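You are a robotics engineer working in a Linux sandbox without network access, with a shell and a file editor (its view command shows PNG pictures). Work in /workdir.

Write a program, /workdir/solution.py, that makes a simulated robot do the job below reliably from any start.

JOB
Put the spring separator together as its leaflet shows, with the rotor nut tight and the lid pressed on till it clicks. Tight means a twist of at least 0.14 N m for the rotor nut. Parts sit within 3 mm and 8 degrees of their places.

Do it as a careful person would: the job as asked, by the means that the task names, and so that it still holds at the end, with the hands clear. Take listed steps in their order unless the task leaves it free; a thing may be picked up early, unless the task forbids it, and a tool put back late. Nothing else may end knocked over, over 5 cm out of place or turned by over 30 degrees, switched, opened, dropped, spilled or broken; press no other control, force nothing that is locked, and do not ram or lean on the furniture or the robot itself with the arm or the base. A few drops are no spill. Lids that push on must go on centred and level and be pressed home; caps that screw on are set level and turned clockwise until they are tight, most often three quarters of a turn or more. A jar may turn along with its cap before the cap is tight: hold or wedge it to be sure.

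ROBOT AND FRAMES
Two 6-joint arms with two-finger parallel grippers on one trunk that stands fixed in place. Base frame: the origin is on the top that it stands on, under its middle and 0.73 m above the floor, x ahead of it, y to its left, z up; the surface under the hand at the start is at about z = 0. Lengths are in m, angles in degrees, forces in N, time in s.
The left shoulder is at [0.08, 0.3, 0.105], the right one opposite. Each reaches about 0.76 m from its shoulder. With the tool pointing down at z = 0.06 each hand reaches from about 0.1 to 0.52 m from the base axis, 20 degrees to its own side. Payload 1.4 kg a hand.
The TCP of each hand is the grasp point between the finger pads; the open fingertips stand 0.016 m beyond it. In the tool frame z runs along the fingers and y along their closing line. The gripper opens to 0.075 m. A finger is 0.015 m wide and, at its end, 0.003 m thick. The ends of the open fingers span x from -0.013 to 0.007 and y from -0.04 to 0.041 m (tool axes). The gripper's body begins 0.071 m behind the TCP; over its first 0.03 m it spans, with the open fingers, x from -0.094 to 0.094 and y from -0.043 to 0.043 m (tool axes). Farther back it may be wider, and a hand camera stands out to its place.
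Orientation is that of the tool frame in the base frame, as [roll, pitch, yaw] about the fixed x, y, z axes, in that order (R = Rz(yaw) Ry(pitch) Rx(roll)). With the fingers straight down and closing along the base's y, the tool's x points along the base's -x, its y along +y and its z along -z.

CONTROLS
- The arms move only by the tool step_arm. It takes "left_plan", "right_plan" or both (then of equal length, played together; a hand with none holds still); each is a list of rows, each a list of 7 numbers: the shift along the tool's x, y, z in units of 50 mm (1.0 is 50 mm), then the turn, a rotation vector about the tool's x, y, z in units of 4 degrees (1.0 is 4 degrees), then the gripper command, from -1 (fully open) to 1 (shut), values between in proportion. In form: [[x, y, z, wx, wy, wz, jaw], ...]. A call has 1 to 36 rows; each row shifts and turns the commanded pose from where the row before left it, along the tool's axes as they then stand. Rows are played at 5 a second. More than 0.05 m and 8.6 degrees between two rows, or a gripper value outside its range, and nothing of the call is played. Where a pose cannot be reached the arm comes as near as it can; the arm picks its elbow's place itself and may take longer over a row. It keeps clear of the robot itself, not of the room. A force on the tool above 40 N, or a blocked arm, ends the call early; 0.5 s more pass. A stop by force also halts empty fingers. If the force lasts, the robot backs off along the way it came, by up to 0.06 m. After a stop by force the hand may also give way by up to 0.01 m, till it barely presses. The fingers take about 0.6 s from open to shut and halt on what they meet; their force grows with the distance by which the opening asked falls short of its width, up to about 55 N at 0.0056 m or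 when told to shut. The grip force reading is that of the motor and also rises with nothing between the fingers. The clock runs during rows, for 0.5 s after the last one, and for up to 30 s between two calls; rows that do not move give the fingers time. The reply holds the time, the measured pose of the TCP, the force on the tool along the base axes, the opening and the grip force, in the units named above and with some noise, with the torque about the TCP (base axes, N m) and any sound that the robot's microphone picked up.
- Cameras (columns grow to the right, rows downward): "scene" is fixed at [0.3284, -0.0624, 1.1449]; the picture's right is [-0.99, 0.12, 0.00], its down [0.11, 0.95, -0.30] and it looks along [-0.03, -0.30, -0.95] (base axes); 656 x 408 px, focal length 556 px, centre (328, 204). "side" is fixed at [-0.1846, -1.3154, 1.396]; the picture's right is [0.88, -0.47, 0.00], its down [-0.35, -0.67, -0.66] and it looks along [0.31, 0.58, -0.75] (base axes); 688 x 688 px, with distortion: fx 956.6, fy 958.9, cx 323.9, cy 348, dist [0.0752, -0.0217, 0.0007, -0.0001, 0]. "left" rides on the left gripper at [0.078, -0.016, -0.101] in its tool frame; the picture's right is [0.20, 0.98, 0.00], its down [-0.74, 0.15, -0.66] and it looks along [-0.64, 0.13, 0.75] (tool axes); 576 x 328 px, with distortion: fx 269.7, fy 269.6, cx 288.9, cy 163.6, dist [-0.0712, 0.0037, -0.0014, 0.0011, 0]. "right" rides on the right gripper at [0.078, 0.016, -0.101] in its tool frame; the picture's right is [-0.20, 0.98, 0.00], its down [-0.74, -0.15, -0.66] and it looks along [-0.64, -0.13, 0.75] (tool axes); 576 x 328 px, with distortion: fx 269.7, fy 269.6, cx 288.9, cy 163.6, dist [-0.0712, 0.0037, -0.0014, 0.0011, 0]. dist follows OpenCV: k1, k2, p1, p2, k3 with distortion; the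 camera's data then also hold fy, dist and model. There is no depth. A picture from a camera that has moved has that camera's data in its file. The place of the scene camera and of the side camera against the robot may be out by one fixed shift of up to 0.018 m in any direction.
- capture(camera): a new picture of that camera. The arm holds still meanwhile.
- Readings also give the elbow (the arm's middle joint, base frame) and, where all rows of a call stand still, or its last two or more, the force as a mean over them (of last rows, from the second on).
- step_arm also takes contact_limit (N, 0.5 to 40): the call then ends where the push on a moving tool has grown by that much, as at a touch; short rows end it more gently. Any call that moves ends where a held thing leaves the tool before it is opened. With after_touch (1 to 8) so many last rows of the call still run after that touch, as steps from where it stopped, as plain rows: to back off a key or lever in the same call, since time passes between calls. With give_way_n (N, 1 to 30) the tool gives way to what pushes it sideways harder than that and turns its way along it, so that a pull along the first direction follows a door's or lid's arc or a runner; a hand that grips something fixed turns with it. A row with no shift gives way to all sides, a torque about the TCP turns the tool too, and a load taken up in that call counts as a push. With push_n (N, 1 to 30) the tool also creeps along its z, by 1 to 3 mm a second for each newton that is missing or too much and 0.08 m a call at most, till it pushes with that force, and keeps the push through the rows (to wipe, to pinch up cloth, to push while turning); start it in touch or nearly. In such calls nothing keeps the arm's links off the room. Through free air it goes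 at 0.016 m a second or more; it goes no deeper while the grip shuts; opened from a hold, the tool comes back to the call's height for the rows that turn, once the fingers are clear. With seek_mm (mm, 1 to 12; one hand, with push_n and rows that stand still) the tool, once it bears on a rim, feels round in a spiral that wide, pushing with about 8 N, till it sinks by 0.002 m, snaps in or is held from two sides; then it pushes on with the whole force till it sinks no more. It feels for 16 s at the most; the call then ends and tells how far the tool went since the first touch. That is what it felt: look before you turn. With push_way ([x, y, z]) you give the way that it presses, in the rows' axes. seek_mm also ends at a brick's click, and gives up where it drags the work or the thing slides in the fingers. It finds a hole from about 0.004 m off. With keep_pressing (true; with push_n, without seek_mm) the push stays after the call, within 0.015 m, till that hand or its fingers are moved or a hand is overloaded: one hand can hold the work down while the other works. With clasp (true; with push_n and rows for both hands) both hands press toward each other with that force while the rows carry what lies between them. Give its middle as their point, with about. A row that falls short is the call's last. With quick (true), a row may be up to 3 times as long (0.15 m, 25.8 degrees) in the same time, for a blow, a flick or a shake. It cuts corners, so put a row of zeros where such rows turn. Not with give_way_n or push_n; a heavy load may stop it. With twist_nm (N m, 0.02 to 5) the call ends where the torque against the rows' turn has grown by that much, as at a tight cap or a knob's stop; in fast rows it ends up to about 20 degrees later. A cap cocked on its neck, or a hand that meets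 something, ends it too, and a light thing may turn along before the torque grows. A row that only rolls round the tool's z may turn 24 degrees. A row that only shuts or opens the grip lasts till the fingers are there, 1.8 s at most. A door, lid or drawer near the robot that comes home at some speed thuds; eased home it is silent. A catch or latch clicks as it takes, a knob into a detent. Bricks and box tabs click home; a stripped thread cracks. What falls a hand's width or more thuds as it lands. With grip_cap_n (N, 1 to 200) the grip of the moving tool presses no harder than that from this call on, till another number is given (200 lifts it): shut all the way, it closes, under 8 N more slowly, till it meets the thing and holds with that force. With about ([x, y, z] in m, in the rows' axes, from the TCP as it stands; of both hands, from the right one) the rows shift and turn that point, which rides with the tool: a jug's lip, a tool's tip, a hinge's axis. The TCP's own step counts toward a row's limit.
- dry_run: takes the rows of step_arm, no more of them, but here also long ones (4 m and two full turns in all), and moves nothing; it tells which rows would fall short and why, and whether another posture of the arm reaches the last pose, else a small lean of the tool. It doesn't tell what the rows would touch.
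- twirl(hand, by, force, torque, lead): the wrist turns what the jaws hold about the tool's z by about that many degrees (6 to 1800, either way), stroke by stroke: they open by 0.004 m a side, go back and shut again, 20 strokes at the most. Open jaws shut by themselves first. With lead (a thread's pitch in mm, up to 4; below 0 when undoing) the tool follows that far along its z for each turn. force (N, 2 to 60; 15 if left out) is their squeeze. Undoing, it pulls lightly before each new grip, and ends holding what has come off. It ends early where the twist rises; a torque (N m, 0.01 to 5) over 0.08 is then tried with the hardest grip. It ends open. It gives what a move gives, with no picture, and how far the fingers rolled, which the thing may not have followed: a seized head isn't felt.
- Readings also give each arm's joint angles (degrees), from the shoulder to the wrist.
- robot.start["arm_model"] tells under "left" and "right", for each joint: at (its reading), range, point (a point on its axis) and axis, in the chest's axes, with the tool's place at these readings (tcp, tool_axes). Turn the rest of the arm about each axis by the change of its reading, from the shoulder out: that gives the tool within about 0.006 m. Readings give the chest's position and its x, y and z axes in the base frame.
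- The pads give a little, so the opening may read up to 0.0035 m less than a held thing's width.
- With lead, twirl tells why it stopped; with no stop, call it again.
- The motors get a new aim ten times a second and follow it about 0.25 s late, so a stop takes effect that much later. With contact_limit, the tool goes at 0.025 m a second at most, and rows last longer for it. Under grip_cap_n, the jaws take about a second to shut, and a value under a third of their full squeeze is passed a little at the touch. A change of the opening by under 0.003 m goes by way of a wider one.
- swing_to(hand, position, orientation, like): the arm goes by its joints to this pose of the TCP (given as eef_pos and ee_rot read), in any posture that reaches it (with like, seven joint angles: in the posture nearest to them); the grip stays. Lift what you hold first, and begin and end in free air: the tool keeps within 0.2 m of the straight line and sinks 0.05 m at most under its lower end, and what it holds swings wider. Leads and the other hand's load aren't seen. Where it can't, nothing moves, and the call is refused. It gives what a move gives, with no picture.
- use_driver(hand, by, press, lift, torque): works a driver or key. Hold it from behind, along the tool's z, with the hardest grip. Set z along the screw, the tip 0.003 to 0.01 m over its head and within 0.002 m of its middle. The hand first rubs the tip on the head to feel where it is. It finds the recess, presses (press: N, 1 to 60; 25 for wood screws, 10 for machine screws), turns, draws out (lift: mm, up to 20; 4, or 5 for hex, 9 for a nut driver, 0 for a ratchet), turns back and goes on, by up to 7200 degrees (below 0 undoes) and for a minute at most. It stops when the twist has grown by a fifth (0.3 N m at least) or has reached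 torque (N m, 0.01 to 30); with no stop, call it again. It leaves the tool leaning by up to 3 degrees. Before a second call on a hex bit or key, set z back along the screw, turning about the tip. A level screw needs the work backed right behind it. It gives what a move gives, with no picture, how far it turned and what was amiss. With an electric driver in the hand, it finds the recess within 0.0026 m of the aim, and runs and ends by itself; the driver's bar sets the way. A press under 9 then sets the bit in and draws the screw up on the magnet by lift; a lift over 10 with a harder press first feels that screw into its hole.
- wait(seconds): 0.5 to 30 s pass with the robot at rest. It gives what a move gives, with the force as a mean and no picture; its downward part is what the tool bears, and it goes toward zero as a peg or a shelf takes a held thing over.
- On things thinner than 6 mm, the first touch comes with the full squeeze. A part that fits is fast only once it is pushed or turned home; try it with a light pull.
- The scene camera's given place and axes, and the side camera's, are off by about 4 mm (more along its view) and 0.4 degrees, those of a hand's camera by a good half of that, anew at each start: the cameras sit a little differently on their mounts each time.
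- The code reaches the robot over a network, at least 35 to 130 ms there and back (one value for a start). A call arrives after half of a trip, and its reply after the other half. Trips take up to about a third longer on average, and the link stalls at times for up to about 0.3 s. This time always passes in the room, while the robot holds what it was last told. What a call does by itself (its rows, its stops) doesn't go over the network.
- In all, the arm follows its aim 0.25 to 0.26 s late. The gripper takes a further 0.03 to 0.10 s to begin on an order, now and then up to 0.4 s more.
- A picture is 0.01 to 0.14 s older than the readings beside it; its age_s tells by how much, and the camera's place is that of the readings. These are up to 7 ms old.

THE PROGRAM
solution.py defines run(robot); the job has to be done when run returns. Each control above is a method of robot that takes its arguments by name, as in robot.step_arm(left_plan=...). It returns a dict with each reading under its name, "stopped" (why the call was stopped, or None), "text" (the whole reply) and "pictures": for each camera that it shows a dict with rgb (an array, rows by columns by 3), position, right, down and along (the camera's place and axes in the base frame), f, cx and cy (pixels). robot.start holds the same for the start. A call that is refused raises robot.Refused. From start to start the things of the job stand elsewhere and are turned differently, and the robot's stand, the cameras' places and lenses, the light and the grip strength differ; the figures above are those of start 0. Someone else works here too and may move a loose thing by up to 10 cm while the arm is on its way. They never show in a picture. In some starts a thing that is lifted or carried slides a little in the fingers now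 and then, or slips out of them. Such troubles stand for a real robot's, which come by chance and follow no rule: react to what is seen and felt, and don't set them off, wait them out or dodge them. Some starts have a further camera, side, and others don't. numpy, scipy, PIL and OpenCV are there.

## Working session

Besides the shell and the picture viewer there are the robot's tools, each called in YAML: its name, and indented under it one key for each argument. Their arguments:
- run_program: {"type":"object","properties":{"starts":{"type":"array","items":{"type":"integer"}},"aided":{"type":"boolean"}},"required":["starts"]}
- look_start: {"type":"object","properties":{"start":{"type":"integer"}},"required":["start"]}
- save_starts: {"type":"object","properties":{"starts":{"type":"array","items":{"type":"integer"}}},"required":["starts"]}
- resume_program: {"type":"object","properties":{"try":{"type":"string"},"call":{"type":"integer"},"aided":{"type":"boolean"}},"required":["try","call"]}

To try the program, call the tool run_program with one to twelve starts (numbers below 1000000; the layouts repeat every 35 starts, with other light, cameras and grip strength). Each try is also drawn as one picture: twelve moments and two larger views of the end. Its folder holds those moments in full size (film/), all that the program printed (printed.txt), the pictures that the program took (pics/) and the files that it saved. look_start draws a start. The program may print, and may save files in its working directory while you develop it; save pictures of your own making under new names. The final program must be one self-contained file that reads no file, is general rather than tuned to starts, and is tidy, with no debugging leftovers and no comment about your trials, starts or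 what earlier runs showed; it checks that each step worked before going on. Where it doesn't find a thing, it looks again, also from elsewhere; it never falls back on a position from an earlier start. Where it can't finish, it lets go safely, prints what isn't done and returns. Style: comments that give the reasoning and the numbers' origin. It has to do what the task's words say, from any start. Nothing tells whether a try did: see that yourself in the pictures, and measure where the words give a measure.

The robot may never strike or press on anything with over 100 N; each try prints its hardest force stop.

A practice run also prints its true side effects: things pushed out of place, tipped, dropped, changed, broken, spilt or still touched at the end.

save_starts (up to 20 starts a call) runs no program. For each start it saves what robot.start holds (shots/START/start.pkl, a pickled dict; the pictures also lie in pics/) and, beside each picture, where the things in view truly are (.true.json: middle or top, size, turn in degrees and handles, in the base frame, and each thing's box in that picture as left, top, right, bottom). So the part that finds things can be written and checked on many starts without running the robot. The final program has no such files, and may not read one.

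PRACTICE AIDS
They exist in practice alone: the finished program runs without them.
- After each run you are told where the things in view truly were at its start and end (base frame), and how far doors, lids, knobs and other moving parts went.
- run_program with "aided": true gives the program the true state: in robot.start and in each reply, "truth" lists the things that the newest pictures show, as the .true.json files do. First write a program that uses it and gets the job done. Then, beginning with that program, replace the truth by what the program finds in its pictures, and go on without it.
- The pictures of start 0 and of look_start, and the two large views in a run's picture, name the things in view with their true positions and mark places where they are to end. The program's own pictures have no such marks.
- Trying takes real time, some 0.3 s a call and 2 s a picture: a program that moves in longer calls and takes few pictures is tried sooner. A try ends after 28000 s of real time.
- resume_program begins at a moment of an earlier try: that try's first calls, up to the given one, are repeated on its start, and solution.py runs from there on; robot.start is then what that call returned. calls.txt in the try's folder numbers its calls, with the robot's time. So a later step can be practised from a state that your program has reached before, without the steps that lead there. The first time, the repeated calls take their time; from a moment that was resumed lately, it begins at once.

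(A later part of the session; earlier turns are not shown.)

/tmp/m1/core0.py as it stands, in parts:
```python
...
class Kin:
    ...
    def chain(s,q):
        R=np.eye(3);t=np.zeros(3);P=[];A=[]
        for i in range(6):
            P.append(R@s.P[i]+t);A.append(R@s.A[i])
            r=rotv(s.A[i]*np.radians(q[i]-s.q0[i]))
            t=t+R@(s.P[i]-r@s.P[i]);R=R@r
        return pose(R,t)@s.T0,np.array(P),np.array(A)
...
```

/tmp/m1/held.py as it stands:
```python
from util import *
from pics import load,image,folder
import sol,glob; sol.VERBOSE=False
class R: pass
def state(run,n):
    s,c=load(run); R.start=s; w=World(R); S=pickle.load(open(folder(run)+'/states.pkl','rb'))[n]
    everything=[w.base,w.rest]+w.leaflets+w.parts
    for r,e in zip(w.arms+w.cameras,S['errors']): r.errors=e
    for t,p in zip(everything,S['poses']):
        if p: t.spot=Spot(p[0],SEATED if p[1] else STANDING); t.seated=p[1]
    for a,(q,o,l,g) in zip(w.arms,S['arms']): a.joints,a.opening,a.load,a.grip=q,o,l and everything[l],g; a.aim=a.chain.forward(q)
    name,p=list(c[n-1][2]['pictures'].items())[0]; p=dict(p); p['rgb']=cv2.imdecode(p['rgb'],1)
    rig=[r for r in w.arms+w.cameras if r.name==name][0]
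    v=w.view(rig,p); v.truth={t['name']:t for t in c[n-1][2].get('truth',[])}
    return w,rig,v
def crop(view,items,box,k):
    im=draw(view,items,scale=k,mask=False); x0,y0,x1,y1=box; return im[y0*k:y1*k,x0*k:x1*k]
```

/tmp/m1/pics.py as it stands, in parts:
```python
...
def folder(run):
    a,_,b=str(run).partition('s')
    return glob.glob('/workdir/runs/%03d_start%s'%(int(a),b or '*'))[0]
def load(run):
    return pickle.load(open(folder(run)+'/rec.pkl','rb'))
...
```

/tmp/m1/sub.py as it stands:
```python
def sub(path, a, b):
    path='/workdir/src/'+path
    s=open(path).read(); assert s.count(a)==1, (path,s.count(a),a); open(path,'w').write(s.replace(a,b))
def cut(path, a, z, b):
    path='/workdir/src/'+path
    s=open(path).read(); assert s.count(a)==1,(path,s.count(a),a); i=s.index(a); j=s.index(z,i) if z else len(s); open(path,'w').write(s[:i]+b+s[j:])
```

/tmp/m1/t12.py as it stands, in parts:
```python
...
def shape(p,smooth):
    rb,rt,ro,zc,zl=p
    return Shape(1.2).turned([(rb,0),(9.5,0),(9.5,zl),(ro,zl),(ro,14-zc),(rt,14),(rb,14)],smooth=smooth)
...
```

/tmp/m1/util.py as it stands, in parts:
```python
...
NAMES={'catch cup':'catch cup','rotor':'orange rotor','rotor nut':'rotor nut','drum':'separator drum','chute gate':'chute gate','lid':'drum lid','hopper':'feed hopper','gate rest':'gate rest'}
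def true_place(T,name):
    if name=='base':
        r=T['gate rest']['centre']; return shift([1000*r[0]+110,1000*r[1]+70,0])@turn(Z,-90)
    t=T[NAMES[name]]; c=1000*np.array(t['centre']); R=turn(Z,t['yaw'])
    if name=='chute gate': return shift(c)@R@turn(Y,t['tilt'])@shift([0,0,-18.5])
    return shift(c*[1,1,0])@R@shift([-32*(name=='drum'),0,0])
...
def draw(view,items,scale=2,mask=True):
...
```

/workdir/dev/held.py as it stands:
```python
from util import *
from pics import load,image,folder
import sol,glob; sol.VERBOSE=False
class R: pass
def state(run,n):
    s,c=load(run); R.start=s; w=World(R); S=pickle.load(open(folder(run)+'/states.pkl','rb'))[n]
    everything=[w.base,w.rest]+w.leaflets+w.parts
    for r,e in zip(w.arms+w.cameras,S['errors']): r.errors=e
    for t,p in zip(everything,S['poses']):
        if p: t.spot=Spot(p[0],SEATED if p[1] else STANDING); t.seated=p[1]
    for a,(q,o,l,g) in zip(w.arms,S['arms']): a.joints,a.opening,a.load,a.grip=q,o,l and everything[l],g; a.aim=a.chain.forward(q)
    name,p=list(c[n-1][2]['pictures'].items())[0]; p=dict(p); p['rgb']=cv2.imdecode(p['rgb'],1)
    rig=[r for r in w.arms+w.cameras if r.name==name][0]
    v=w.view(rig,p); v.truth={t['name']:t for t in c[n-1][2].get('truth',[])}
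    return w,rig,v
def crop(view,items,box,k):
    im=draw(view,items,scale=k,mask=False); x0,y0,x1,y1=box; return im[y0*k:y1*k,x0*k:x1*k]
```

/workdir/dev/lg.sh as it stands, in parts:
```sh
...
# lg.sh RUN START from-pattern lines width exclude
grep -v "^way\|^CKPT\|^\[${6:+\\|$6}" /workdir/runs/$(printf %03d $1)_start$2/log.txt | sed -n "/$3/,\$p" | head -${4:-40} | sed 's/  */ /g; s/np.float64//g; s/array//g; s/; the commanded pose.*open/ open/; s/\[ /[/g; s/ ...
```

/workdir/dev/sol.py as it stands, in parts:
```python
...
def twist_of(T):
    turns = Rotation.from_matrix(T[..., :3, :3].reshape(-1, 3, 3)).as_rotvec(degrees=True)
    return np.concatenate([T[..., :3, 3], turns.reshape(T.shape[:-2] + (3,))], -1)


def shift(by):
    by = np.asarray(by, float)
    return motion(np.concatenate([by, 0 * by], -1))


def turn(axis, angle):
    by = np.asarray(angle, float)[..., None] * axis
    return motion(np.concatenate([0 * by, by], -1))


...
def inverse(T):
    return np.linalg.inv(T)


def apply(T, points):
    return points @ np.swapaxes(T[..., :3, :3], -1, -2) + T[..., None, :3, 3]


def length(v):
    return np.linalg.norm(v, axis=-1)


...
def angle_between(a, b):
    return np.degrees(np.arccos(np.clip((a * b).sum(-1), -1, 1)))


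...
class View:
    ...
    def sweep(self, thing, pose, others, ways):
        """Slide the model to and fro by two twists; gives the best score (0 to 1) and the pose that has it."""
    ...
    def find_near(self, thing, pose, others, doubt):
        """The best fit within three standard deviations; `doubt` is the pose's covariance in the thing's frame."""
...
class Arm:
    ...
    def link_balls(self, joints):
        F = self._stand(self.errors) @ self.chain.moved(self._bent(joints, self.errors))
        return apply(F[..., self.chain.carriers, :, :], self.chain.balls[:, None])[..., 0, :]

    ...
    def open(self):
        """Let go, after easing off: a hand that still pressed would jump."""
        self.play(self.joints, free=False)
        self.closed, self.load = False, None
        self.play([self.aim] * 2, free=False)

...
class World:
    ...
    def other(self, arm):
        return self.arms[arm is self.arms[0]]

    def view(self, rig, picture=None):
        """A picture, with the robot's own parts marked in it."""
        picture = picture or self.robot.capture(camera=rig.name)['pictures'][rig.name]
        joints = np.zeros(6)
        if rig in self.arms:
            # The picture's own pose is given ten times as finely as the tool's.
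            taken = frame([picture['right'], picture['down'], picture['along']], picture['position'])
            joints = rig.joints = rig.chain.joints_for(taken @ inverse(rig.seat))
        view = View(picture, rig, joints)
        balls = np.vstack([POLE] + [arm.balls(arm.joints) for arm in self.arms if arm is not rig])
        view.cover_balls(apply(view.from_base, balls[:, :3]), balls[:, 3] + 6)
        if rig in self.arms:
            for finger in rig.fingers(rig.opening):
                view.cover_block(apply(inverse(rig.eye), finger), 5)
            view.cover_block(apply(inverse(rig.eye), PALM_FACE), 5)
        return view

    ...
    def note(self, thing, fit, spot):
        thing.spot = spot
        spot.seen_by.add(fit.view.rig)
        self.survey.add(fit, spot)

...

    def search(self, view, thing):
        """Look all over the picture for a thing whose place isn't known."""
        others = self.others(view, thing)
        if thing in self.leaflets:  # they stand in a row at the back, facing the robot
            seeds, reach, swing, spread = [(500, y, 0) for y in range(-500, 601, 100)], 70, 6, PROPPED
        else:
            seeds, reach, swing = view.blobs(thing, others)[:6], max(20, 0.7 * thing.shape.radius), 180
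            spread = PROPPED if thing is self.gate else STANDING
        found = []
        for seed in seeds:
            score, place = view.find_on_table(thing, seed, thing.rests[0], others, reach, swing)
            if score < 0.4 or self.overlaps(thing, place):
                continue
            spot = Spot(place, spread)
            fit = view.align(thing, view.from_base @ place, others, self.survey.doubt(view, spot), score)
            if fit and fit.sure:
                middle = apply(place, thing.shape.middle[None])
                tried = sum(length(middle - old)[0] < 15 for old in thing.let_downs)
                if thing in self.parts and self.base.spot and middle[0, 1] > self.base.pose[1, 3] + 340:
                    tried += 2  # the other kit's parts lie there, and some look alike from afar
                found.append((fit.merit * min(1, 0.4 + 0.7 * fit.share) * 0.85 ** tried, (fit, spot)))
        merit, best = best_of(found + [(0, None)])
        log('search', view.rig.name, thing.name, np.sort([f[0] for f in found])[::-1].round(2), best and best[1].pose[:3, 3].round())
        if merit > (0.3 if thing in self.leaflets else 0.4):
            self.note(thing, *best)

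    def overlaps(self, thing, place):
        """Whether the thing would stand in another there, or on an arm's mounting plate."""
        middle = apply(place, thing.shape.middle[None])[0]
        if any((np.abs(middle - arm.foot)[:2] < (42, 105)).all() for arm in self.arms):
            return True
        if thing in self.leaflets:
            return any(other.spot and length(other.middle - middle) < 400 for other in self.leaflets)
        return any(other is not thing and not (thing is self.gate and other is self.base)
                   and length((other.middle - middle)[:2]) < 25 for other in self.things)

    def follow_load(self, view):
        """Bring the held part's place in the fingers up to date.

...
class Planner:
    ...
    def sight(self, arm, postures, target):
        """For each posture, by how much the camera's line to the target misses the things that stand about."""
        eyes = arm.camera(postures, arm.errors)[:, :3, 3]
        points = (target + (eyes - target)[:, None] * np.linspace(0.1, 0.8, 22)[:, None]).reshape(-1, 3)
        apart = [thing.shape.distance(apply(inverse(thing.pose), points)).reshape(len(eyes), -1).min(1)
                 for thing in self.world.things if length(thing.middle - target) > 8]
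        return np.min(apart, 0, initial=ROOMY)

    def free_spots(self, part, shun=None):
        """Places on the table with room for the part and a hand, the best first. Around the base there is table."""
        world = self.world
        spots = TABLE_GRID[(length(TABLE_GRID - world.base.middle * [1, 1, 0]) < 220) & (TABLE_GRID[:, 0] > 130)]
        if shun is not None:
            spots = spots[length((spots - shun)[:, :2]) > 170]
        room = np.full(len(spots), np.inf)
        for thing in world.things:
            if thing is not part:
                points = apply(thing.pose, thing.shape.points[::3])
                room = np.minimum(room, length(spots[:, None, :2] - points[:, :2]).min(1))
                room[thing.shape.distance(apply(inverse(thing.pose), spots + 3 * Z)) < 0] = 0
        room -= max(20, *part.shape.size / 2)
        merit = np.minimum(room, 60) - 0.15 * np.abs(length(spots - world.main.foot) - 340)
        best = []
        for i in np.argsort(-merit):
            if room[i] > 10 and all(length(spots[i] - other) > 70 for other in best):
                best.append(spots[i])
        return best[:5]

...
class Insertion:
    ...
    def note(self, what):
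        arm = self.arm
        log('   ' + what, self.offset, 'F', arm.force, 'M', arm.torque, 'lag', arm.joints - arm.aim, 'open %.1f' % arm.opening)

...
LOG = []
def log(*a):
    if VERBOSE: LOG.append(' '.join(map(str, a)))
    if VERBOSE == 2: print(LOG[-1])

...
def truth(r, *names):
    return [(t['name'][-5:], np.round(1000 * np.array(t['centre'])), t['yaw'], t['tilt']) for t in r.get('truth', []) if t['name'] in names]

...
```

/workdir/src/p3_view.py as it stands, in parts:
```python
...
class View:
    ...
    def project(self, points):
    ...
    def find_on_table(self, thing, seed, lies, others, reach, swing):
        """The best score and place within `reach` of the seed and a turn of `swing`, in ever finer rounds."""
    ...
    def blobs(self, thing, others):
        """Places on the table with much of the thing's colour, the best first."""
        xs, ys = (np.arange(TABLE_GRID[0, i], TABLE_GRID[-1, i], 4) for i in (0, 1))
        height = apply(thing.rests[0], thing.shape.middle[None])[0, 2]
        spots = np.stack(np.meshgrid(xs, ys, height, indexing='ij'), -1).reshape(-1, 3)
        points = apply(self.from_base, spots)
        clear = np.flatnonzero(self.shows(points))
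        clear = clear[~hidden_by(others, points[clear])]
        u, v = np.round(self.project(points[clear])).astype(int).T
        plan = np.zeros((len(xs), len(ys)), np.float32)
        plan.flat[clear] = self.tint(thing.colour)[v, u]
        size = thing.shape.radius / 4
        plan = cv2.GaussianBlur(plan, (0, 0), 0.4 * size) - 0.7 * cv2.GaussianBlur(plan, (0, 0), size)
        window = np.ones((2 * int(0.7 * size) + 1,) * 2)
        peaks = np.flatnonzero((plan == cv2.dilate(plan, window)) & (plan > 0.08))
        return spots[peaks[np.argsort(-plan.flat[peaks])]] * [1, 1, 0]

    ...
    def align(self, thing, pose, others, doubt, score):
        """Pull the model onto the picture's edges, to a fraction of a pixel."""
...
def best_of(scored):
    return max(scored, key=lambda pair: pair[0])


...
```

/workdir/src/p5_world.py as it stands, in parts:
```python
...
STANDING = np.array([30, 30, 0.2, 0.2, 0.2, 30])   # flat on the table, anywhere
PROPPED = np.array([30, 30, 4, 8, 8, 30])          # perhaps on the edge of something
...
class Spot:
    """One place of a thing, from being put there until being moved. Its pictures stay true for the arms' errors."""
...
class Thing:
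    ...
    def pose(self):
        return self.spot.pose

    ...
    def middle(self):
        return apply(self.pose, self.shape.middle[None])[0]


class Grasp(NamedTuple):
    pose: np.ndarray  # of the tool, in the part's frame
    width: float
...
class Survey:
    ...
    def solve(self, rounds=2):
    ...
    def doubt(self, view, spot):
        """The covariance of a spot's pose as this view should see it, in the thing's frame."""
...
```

```bash
cd /workdir/dev; cat > /tmp/e2.py <<'EOF'
from sub import *
sub('p3_view.py', "        height = apply(thing.rests[0], thing.shape.middle[None])[0, 2]\n", "        height = max(thing.rests[0][2] @ [*thing.shape.middle, 1], 13)  # 13 is over the base's plate and ring\n")
cut('p6_look.py', "    def search(self, view, thing):", "    def overlaps(", '''    def search(self, view, thing):
        """Look all over the picture for a thing whose place isn't known."""
        others = self.others(view, thing)
        if thing in self.leaflets:  # they stand in a row at the back, facing the robot
            seeds, reach, swing = [(500, y, 0) for y in range(-500, 601, 100)], 70, 6
        else:
            seeds, reach, swing = list(view.blobs(thing, others)[:6]), max(20, 0.7 * thing.shape.radius), 180
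        if self.base.spot and (thing is self.gate or thing.let_downs):  # these may lie on the base's plate
            seeds += [seed + 6 * Z for seed in seeds if self.base.distance(seed[None] + 3 * Z) < 10]
        found = [(0, None)]
        for rank, lies in enumerate(thing.rests):
            # Only what has gone astray may have toppled, and that has to fit plainly better.
            if rank and (not thing.let_downs or best_of(found)[0] > 0.55):
                break
            for seed in seeds:
                score, place = view.find_on_table(thing, seed, lies, others, reach, swing)
                if score < 0.4 or self.overlaps(thing, place):
                    continue
                spot = Spot(place, PROPPED if self.propped(thing, place) else STANDING, thing.shape.middle[2] * bool(rank))
                fit = view.align(thing, view.from_base @ place, others, self.survey.doubt(view, spot), score)
                if fit and fit.sure:
                    middle = apply(place, thing.shape.middle[None])
                    doubts = sum(length(middle - old)[0] < 15 for old in thing.let_downs) + 0.6 * bool(rank)
                    if thing in self.parts and self.base.spot and middle[0, 1] > self.base.pose[1, 3] + 340:
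                        doubts += 2  # the other kit's parts lie there, and some look alike from afar
                    found.append((fit.merit * min(1, 0.4 + 0.7 * fit.share) * 0.85 ** doubts, (fit, spot)))
        merit, best = best_of(found)
        log('search', view.rig.name, thing.name, np.sort([f[0] for f in found])[:0:-1].round(2)[:4], best and (apply(best[1].pose, thing.shape.middle[None])[0].round(), round(best[1].pose[2, 2], 2), best[1].spread is PROPPED))
        if merit > (0.3 if thing in self.leaflets else 0.4):
            self.note(thing, *best)

    def propped(self, thing, place):
        """Whether the thing may not lie flat there: a leaflet, or a lying part that all but touches something."""
        points = apply(place, thing.shape.points[::4])
        return thing in self.leaflets or place[2, 2] < 0.99 and any(
            other.distance(points).min() < 4 for other in self.things if other is not thing)

''')
sub('p6_look.py', '''        return any(other is not thing and not (thing is self.gate and other is self.base)
                   and length((other.middle - middle)[:2]) < 25 for other in self.things)
''', '''        if thing is not self.base and self.base.spot and self.base.distance(middle[None]) < 1:
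            return True
        return any(other not in (thing, self.base) and length((other.middle - middle)[:2]) < 25 for other in self.things)
''')
sub('p5_world.py', '''        return apply(self.pose, self.shape.middle[None])[0]
''', '''        return apply(self.pose, self.shape.middle[None])[0]

    def distance(self, points):
        return self.shape.distance(apply(inverse(self.pose), points))
''')
sub('p7_plan.py', "thing.shape.distance(apply(inverse(thing.pose), points)).reshape", "thing.distance(points).reshape")
sub('p7_plan.py', "room[thing.shape.distance(apply(inverse(thing.pose), spots + 3 * Z)) < 0] = 0", "room[thing.distance(spots + 3 * Z) < 0] = 0")
sub('p6_look.py', '''for arm in self.arms if arm is not rig])
''', '''for arm in self.arms if arm is not rig])
        if rig in self.arms:  # a hand's camera sees its own arm up to the wrist
            balls = np.vstack([balls, np.c_[rig.link_balls(joints), rig.chain.radii][rig.chain.carriers < 3]])
''')
EOF
PYTHONPATH=. python3 /tmp/e2.py; ./build.sh; cat > t35.py <<'EOF'
# search a part in every recorded picture of a run where the truth says it is in view
from held import *
import sol
run,name=sys.argv[1],sys.argv[2]; S=pickle.load(open(folder(run)+'/states.pkl','rb')); lo,hi=int(sys.argv[3]),int(sys.argv[4])
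for n in sorted(S):
    if not lo<=n<=hi: continue
    w,rig,v=state(run,n); p=[p for p in w.parts if p.name==name][0]
    if NAMES[name] not in v.truth or any(a.load is p for a in w.arms): continue
    t=v.truth[NAMES[name]]; p.spot=None; p.seated=False; sol.VERBOSE=True; sol.LOG.clear()
    if len(sys.argv)>5: p.let_downs=[np.zeros(3)]
    for r in w.arms+w.cameras: r.spread=r.spread*0.2
    w.survey.solve(); t0=time.time(); w.note=lambda *a:None
    w.search(v,p); sol.VERBOSE=False
    print(n,sol.LOG[-1][7:].replace('np.float64','').replace('array',''),(1000*np.array(t['centre'])).round(),t['tilt'],'%.1fs'%(time.time()-t0))
EOF
export OMP_NUM_THREADS=1 OPENBLAS_NUM_THREADS=1; python3 t35.py 24s53 "chute gate" 1 60
```

```text
5 scene chute gate [0.41 0.26 0.25 0.22] (([ 364., -380.,   12.]), (0.0), True) [ 359. -380.   13.] 93 0.4s
6 side chute gate [0.36 0.24 0.14 0.14] (([ 365., -378.,   12.]), (0.0), True) [ 359. -380.   13.] 93 0.7s
8 right chute gate [0.3  0.17] (([415., 246.,   6.]), (0.0), False) [ 359. -380.   13.] 93 0.6s
10 right chute gate [0.16 0.11] (([ 355., -379.,   12.]), (0.0), True) [ 359. -380.   13.] 93 0.7s
12 right chute gate [0.19 0.12] (([ 351., -385.,   12.]), (0.0), True) [ 359. -380.   13.] 93 0.8s
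14 right chute gate [0.37] (([ 368., -385.,   12.]), (0.0), True) [ 359. -380.   13.] 93 0.4s
16 right chute gate [0.24 0.21] (([ 347., -385.,   12.]), (0.0), True) [ 359. -380.   13.] 93 0.7s
18 right chute gate [0.39 0.31] (([ 337., -732.,    6.]), (0.0), False) [ 359. -380.   13.] 93 0.7s
20 right chute gate [0.28 0.28 0.09] (([ 365., -707.,    6.]), (-0.0), False) [ 359. -380.   13.] 93 0.7s
22 right chute gate [0.19 0.19 0.17] (([ 363., -379.,   12.]), (0.0), True) [ 359. -380.   13.] 93 1.2s
27 right chute gate [0.19 0.17 0.17 0.17] (([ 397., -234.,   12.]), (0.0), True) [ 359. -380.   13.] 93 1.2s
29 right chute gate [0.09] (([ 293., -468.,    6.]), (0.0), False) [ 359. -380.   13.] 93 0.7s
32 right chute gate [0.1] (([ 299., -456.,    6.]), (-0.0), False) [ 359. -380.   13.] 93 1.1s
39 right chute gate [0.17] (([ 393., -380.,   12.]), (0.0), True) [ 360. -379.   13.] 93 1.1s
50 right chute gate [0.17 0.13] (([ 383., -360.,   12.]), (0.0), True) [ 362. -378.   13.] 93 1.2s
```

```bash
cd /workdir/dev; cat > /tmp/v1.py <<'EOF'
from held import *
ims=[]
for n in (5,6,8,10,12,14,16,22):
    w,rig,v=state('24s53',n); c=v.project(apply(v.from_base,np.array([[359+3,-380,13.]])))[0]
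    r=int(45*v.focal[0]/length(apply(v.from_base,np.array([[359,-380,13.]]))[0]))
    im=cv2.getRectSubPix(v.rgb[...,::-1].astype(np.uint8),(2*r,2*r),tuple(map(float,c))); ims.append(cv2.resize(im,(260,260),interpolation=cv2.INTER_CUBIC))
cv2.imwrite('/tmp/a.png',np.vstack([np.hstack(ims[:4]),np.hstack(ims[4:])]))
EOF
PYTHONPATH=. python3 /tmp/v1.py
```

```text
Traceback (most recent call last):
  File "/tmp/v1.py", line 1, in <module>
    from held import *
  File "/workdir/dev/held.py", line 1, in <module>
    from util import *
  File "/workdir/dev/util.py", line 2, in <module>
    from sol import *
  File "/workdir/dev/sol.py", line 14, in <module>
    import cv2
ModuleNotFoundError: No module named 'cv2'
```

View /tmp/a.png

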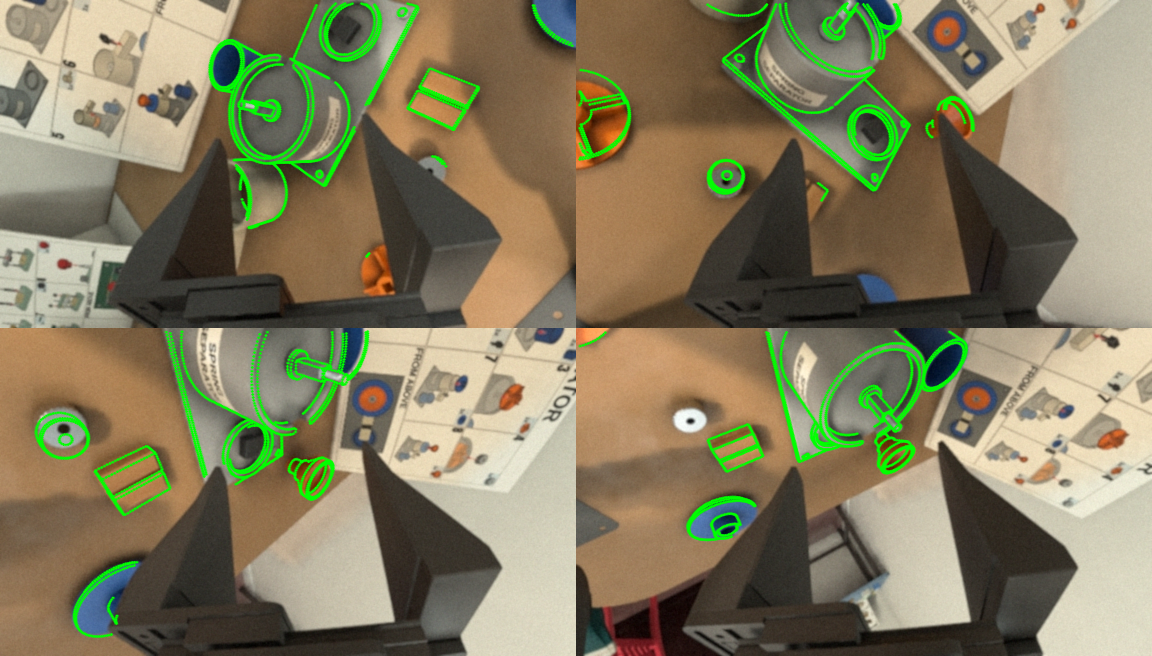

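```bash
cd /workdir/dev; cp /tmp/v1.py v1.py; python3 v1.py
```

```text
(no output)
```

View /tmp/a.png

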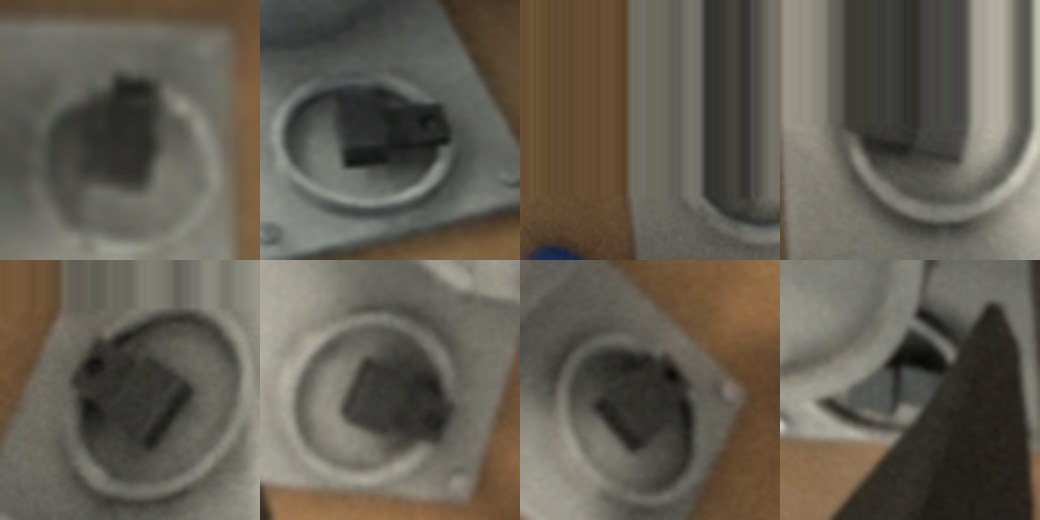

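```bash
cd /workdir/dev; cat > t36.py <<'EOF'
from held import *
import sol
run='24s53'; ims=[]
for n in (5,6,10,12,14,16):
    w,rig,v=state(run,n); p=w.gate; t=v.truth['chute gate']
    for r in w.arms+w.cameras: r.spread=r.spread*0.2
    w.survey.solve()
    # anchor on the base as this view sees it
    f=v.find_near(w.base,v.from_base@w.base.pose,w.others(v,w.base),np.diag([5,5,5,1,1,1.])**2); w.base.spot.pose=v.pose@f.pose
    B=true_place(v.truth if 'gate rest' in v.truth else true_things(18),'base')
    place=w.base.pose@inverse(B)@true_place(v.truth,'chute gate')
    others=w.others(v,p); pose=v.from_base@place
    sc,_=v.sweep(p,pose,others,np.array([[0,2,0,0,0,0],[0,0,2,0,0,0.]]))
    f=v.find_near(p,pose,others,np.diag([1,1,1,2,2,2.])**2)
    s2,pl=v.find_on_table(p,place[:3,3]*0+apply(place,p.shape.middle[None])[0]*[1,1,0]+6*Z,p.rests[0],others,20,180)
    print(n,'score %.2f merit %.2f share %.2f'%(sc,f.merit,f.share),twist_of(inverse(pose)@f.pose),'| table %.2f'%s2,twist_of(inverse(place)@pl), v.blobs(p,others)[:6,:2].tolist())
    c=v.project(apply(pose,p.shape.middle[None]))[0].astype(int); r=int(32*v.focal[0]/length(pose[:3,3])); k=8
    im=draw(v,[(p.shape,f.pose)],scale=k,mask=False); im=cv2.getRectSubPix(im,(2*r*k,2*r*k),tuple(map(float,c*k))); ims.append(cv2.resize(im,(330,330),interpolation=cv2.INTER_AREA))
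cv2.imwrite('/tmp/a.png',np.vstack([np.hstack(ims[:3]),np.hstack(ims[3:])]))
EOF
python3 t36.py
```

```text
5 score 0.51 merit 0.22 share 0.98 [ 0.42  1.11 -0.71 -1.51  0.31 -0.17] | table 0.53 [  -0.51   -5.73   36.09 -161.89   -0.3    -4.27] [[360.0, -376.0], [384.0, 80.0], [372.0, 152.0], [48.0, 216.0], [80.0, 240.0], [172.0, -304.0]]
6 score 0.45 merit 0.26 share 0.94 [ 1.06 -0.96 -0.49  1.21  2.06 -0.23] | table 0.57 [ -1.19   0.04  36.43 177.9   -0.29   4.39] [[364.0, -384.0], [380.0, 72.0], [84.0, -352.0], [372.0, 144.0], [508.0, -720.0], [388.0, -324.0]]
10 score 0.38 merit 0.20 share 0.54 [ 0.26  2.31 -0.02 -3.48  0.33 -0.19] | table 0.48 [  2.99 -25.09  12.84 -94.37  -2.91  -2.63] [[360.0, -364.0], [388.0, -332.0], [544.0, -372.0], [540.0, -228.0], [100.0, -284.0], [108.0, -336.0]]
12 score 0.37 merit 0.20 share 0.95 [ 1.4  -1.76 -2.23  1.45  1.23 -0.04] | table 0.50 [  -2.34    0.64   34.95 -179.33    0.7    -4.72] [[364.0, -380.0], [324.0, -240.0], [360.0, -212.0], [304.0, -284.0], [656.0, 60.0], [392.0, -340.0]]
14 score 0.42 merit 0.16 share 0.97 [ 0.9  -1.3  -2.15  2.07  1.02 -0.87] | table 0.40 [ 2.37 10.98  8.58 92.42 -1.87  3.53] [[368.0, -384.0], [232.0, -464.0], [308.0, -300.0]]
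16 score 0.35 merit 0.16 share 0.92 [ 1.91 -1.55 -2.27  2.34  1.25 -0.26] | table 0.44 [-0.38 11.99  1.78 86.44 -1.25  3.01] [[356.0, -380.0], [312.0, -244.0], [352.0, -212.0], [296.0, -284.0], [540.0, -368.0]]
```

View /tmp/a.png

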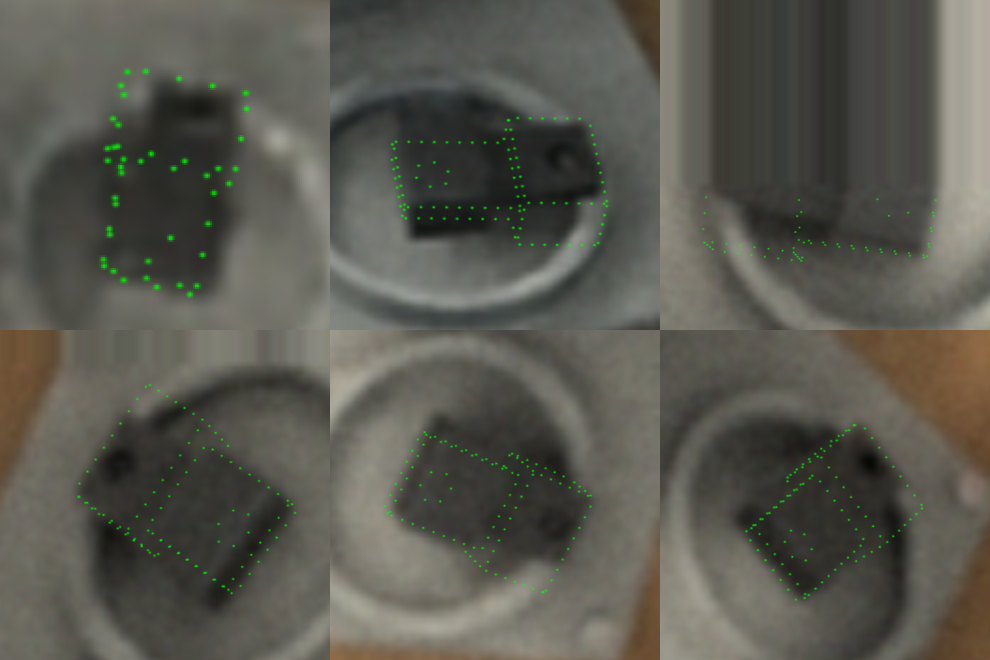

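```bash
cd /workdir/dev; sed -i "s/@true_place(v.truth,'chute gate')/@true_place(v.truth,'chute gate')@shift(18.5*Z)@turn(X,180)@shift(-18.5*Z)/; s/, v.blobs(p,others)\[:6,:2\].tolist()//" t36.py; python3 t36.py
```

```text
5 score 0.55 merit 0.40 share 0.98 [-0.29  0.09 -0.64  0.63 -0.51  0.06] | table 0.53 [-0.51  5.73  0.91 18.05  3.   -0.21]
6 score 0.56 merit 0.35 share 0.99 [-0.28 -0.33 -0.03  0.16  1.61 -1.03] | table 0.57 [-1.19 -0.04  0.57 -2.05  2.83  0.19]
10 score 0.49 merit 0.34 share 0.49 [0.07 0.21 0.41 0.12 1.01 1.42] | table 0.48 [ 2.99 25.09 24.16 85.57  2.57 -2.84]
12 score 0.50 merit 0.39 share 0.98 [ 0.16 -0.04  0.01  0.18 -0.42  1.02] | table 0.50 [-2.34 -0.64  2.05  0.61  3.02  0.45]
14 score 0.49 merit 0.34 share 0.98 [ 0.16 -0.01 -0.01  1.04 -0.15  0.88] | table 0.40 [  2.37 -10.98  28.42 -87.51   3.49   1.85]
16 score 0.47 merit 0.28 share 0.98 [0.26 0.13 0.08 0.34 0.53 0.46] | table 0.44 [ -0.38 -11.99  35.22 -93.52   3.06   1.28]
```

View /tmp/a.png

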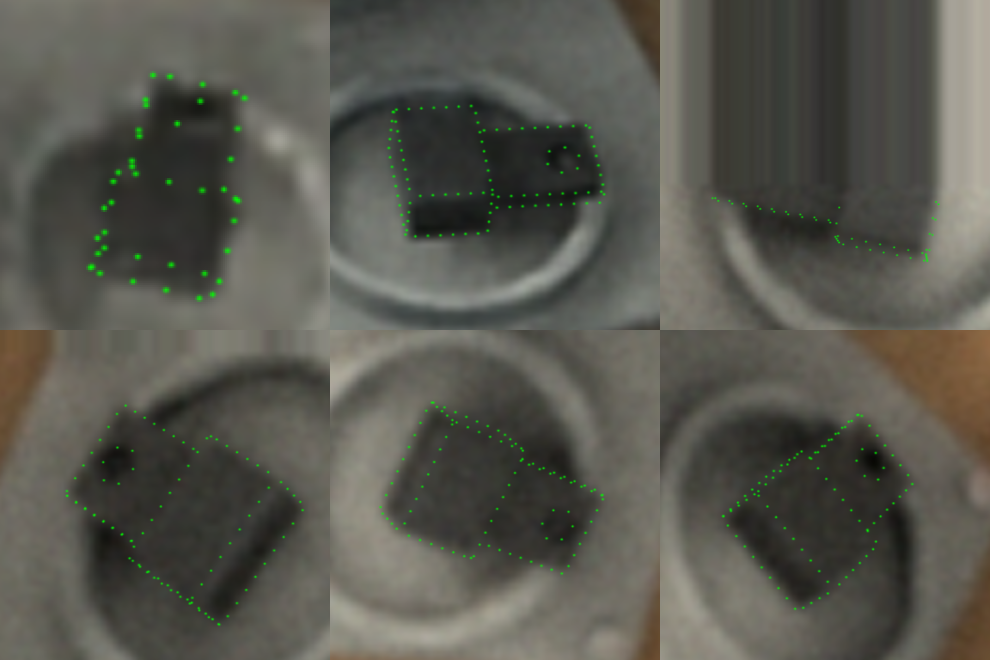

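```bash
cd /workdir/dev; export OMP_NUM_THREADS=1 OPENBLAS_NUM_THREADS=1; cat > t37.py <<'EOF'
from held import *
import sol
run='24s53'; S=pickle.load(open(folder(run)+'/states.pkl','rb'))
for n in [n for n in sorted(S) if n<75 and n>0]:
    w,rig,v=state(run,n); p=w.gate
    if 'chute gate' not in v.truth: continue
    for r in w.arms+w.cameras: r.spread=r.spread*0.2
    w.survey.solve()
    f=v.find_near(w.base,v.from_base@w.base.pose,w.others(v,w.base),np.diag([5,5,5,1,1,1.])**2)
    if not f: continue
    D=v.pose@f.pose@inverse(w.base.pose); v.pose=inverse(D)@v.pose; v.from_base=inverse(v.pose)
    B=true_place(true_things(18),'base')
    place=w.base.pose@inverse(B)@true_place(v.truth,'chute gate')@shift(18.5*Z)@turn(X,180)@shift(-18.5*Z)
    others=w.others(v,p); out=''
    for z in (6,7.5,9):
        s2,pl=v.find_on_table(p,apply(place,p.shape.middle[None])[0]*[1,1,0]+z*Z+[3,-3,0],p.rests[0],others,20,180)
        f=v.align(p,v.from_base@pl,others,w.survey.doubt(v,Spot(pl,PROPPED)),s2)
        out+=' | %.2f %.2f %3.0f'%(s2,f.merit if f else 0,angle_between(pl[:3,2],place[:3,2]))
    print(n,rig.name,'share %.2f'%(f.share if f else 0),out)
EOF
python3 t37.py; grep -h "^look right" ../runs/02[34]*/log.txt | grep -o " gate 0\.[0-9]*" | sort | uniq -c | awk '{printf "%s:%s ",$3,$1}'; echo;  grep -h "track chute gate" ../runs/02[34]*/log.txt | wc -l
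```

```text
5 scene share 1.00  | 0.53 0.41   4 | 0.53 0.36   9 | 0.55 0.42   4
6 side share 0.93  | 0.57 0.39   4 | 0.57 0.40   4 | 0.57 0.43   4
8 right share 0.00  | 0.00 0.00 163 | 0.00 0.00 166 | 0.00 0.00 168
10 right share 0.36  | 0.50 0.31  86 | 0.49 0.37  82 | 0.50 0.39  87
12 right share 0.80  | 0.51 0.38   5 | 0.49 0.36   3 | 0.51 0.37   3
14 right share 0.98  | 0.47 0.37   4 | 0.41 0.19 102 | 0.47 0.36   3
16 right share 0.89  | 0.45 0.24  88 | 0.45 0.27  83 | 0.45 0.25  84
18 right share 0.89  | 0.53 0.35   4 | 0.51 0.34   3 | 0.50 0.27  23
20 right share 0.00  | 0.00 0.00 176 | 0.00 0.00 176 | 0.00 0.00 176
22 right share 0.42  | 0.50 0.34 119 | 0.47 0.30   8 | 0.49 0.23  55
27 right share 0.67  | 0.47 0.26 129 | 0.51 0.27 111 | 0.49 0.21  79
29 right share 0.86  | 0.41 0.22 168 | 0.41 0.16 168 | 0.41 0.22 168
32 right share 0.76  | 0.45 0.25 168 | 0.45 0.24 165 | 0.45 0.24 168
39 right share 0.76  | 0.44 0.24 166 | 0.42 0.22 166 | 0.43 0.23 166
50 right share 0.74  | 0.42 0.25 177 | 0.45 0.30 177 | 0.41 0.25 177
61 right share 0.71  | 0.42 0.24 173 | 0.41 0.24 173 | 0.40 0.23 173
72 right share 0.86  | 0.40 0.20 174 | 0.40 0.21 174 | 0.40 0.22 174
0.38:3 0.39:1 0.40:4 0.41:2 0.42:3 0.43:4 0.44:3 0.45:6 0.46:6 0.47:3 0.48:16 0.49:8 0.50:7 0.51:6 0.52:10 0.53:13 0.54:9 0.55:8 0.56:14 0.57:11 0.58:12 0.59:13 0.60:7 0.61:4 0.62:5 0.63:7 0.64:6 0.65:5 0.66:3 0.67:3 0.68:4 0.69:1 0.70:5 0.71:2 0.73:1 0.75:1 0.76:1 
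32
```

```bash
cd /workdir/dev; head -30 t26.py; echo ------; head -30 t27.py; cat pics.py | head -20
```

```text
from mock import *
def setup(i):
    r=Mock(i); f=Fitter(r); w=f.world; T=true_things(i)
    for t in [w.base,w.rest]+w.parts: t.spot=Spot(true_place(T,t.name),STANDING); t.spot.seen_by=set(w.arms)
    for t,p in zip(w.leaflets,true_leaflets(T)): t.spot=Spot(p,STANDING)
    f.choose_homes(); [f.park(a) for a in w.arms[::-1]]
    return f,w,f.planner
if __name__=='__main__':
  for i in map(int,sys.argv[1:]):
    f,w,P=setup(i); g=w.gate; print(i,g.pose[:3].round(2).tolist())
    for arm in w.arms:
        st=Station(P,arm,g,g.pose,RISE,P.scene()); idx=np.argwhere(np.isfinite(st.rough)); print(arm.name,len(g.grasps),'able',len(idx),'carry',st.carry()[0])
        rows=[]
        for k,t in idx:
            J=arm.joints_for(st.stops(st.tools[k,t][None]))[0]; gap=g.grasps[k].width+8
            c=P.clearance(arm,J,st.scene,gap); c0=P.clearance(arm,J,{w.rest:st.scene[w.rest]},gap)
            rows.append((c.min(),c0.min(),c.argmin(),st.rough[k,t],g.grasps[k].width,g.grasps[k].cost,*st.tools[k,t][:3,2],*J[0]))
        rows=np.array(rows)
        if len(rows): print(rows[np.argsort(-rows[:,0])][:4].round(1))
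------
from mock import *
t0=time.time()
def lg(*a):
    s=' '.join(map(str,a))
    if s.startswith(('ERRAND','errand','SETBACK')) or 'w' in sys.argv[2:] and s.startswith('way'): print('%.0f'%(time.time()-t0),s[:130],flush=True)
sol.log=lg
go(int(sys.argv[1]))
import sys,pickle,cv2,numpy as np,glob
sys.path.insert(0,'/workdir/dev')
from mont import mont
def folder(run):
    a,_,b=str(run).partition('s')
    return glob.glob('/workdir/runs/%03d_start%s'%(int(a),b or '*'))[0]
def load(run):
    return pickle.load(open(folder(run)+'/rec.pkl','rb'))
def image(calls,n):
    p=list(calls[n-1][2]['pictures'].values())[0]; return cv2.imdecode(p['rgb'],1)[...,::-1].copy()
if __name__=='__main__':
    s,c=load(sys.argv[1]); ns=list(map(int,sys.argv[2:]))
    mont([image(c,n) for n in ns],'/workdir/dev/m.png',cols=2 if len(ns)<5 else 3,scale=1.3 if len(ns)<5 else 1,labels=ns)
```

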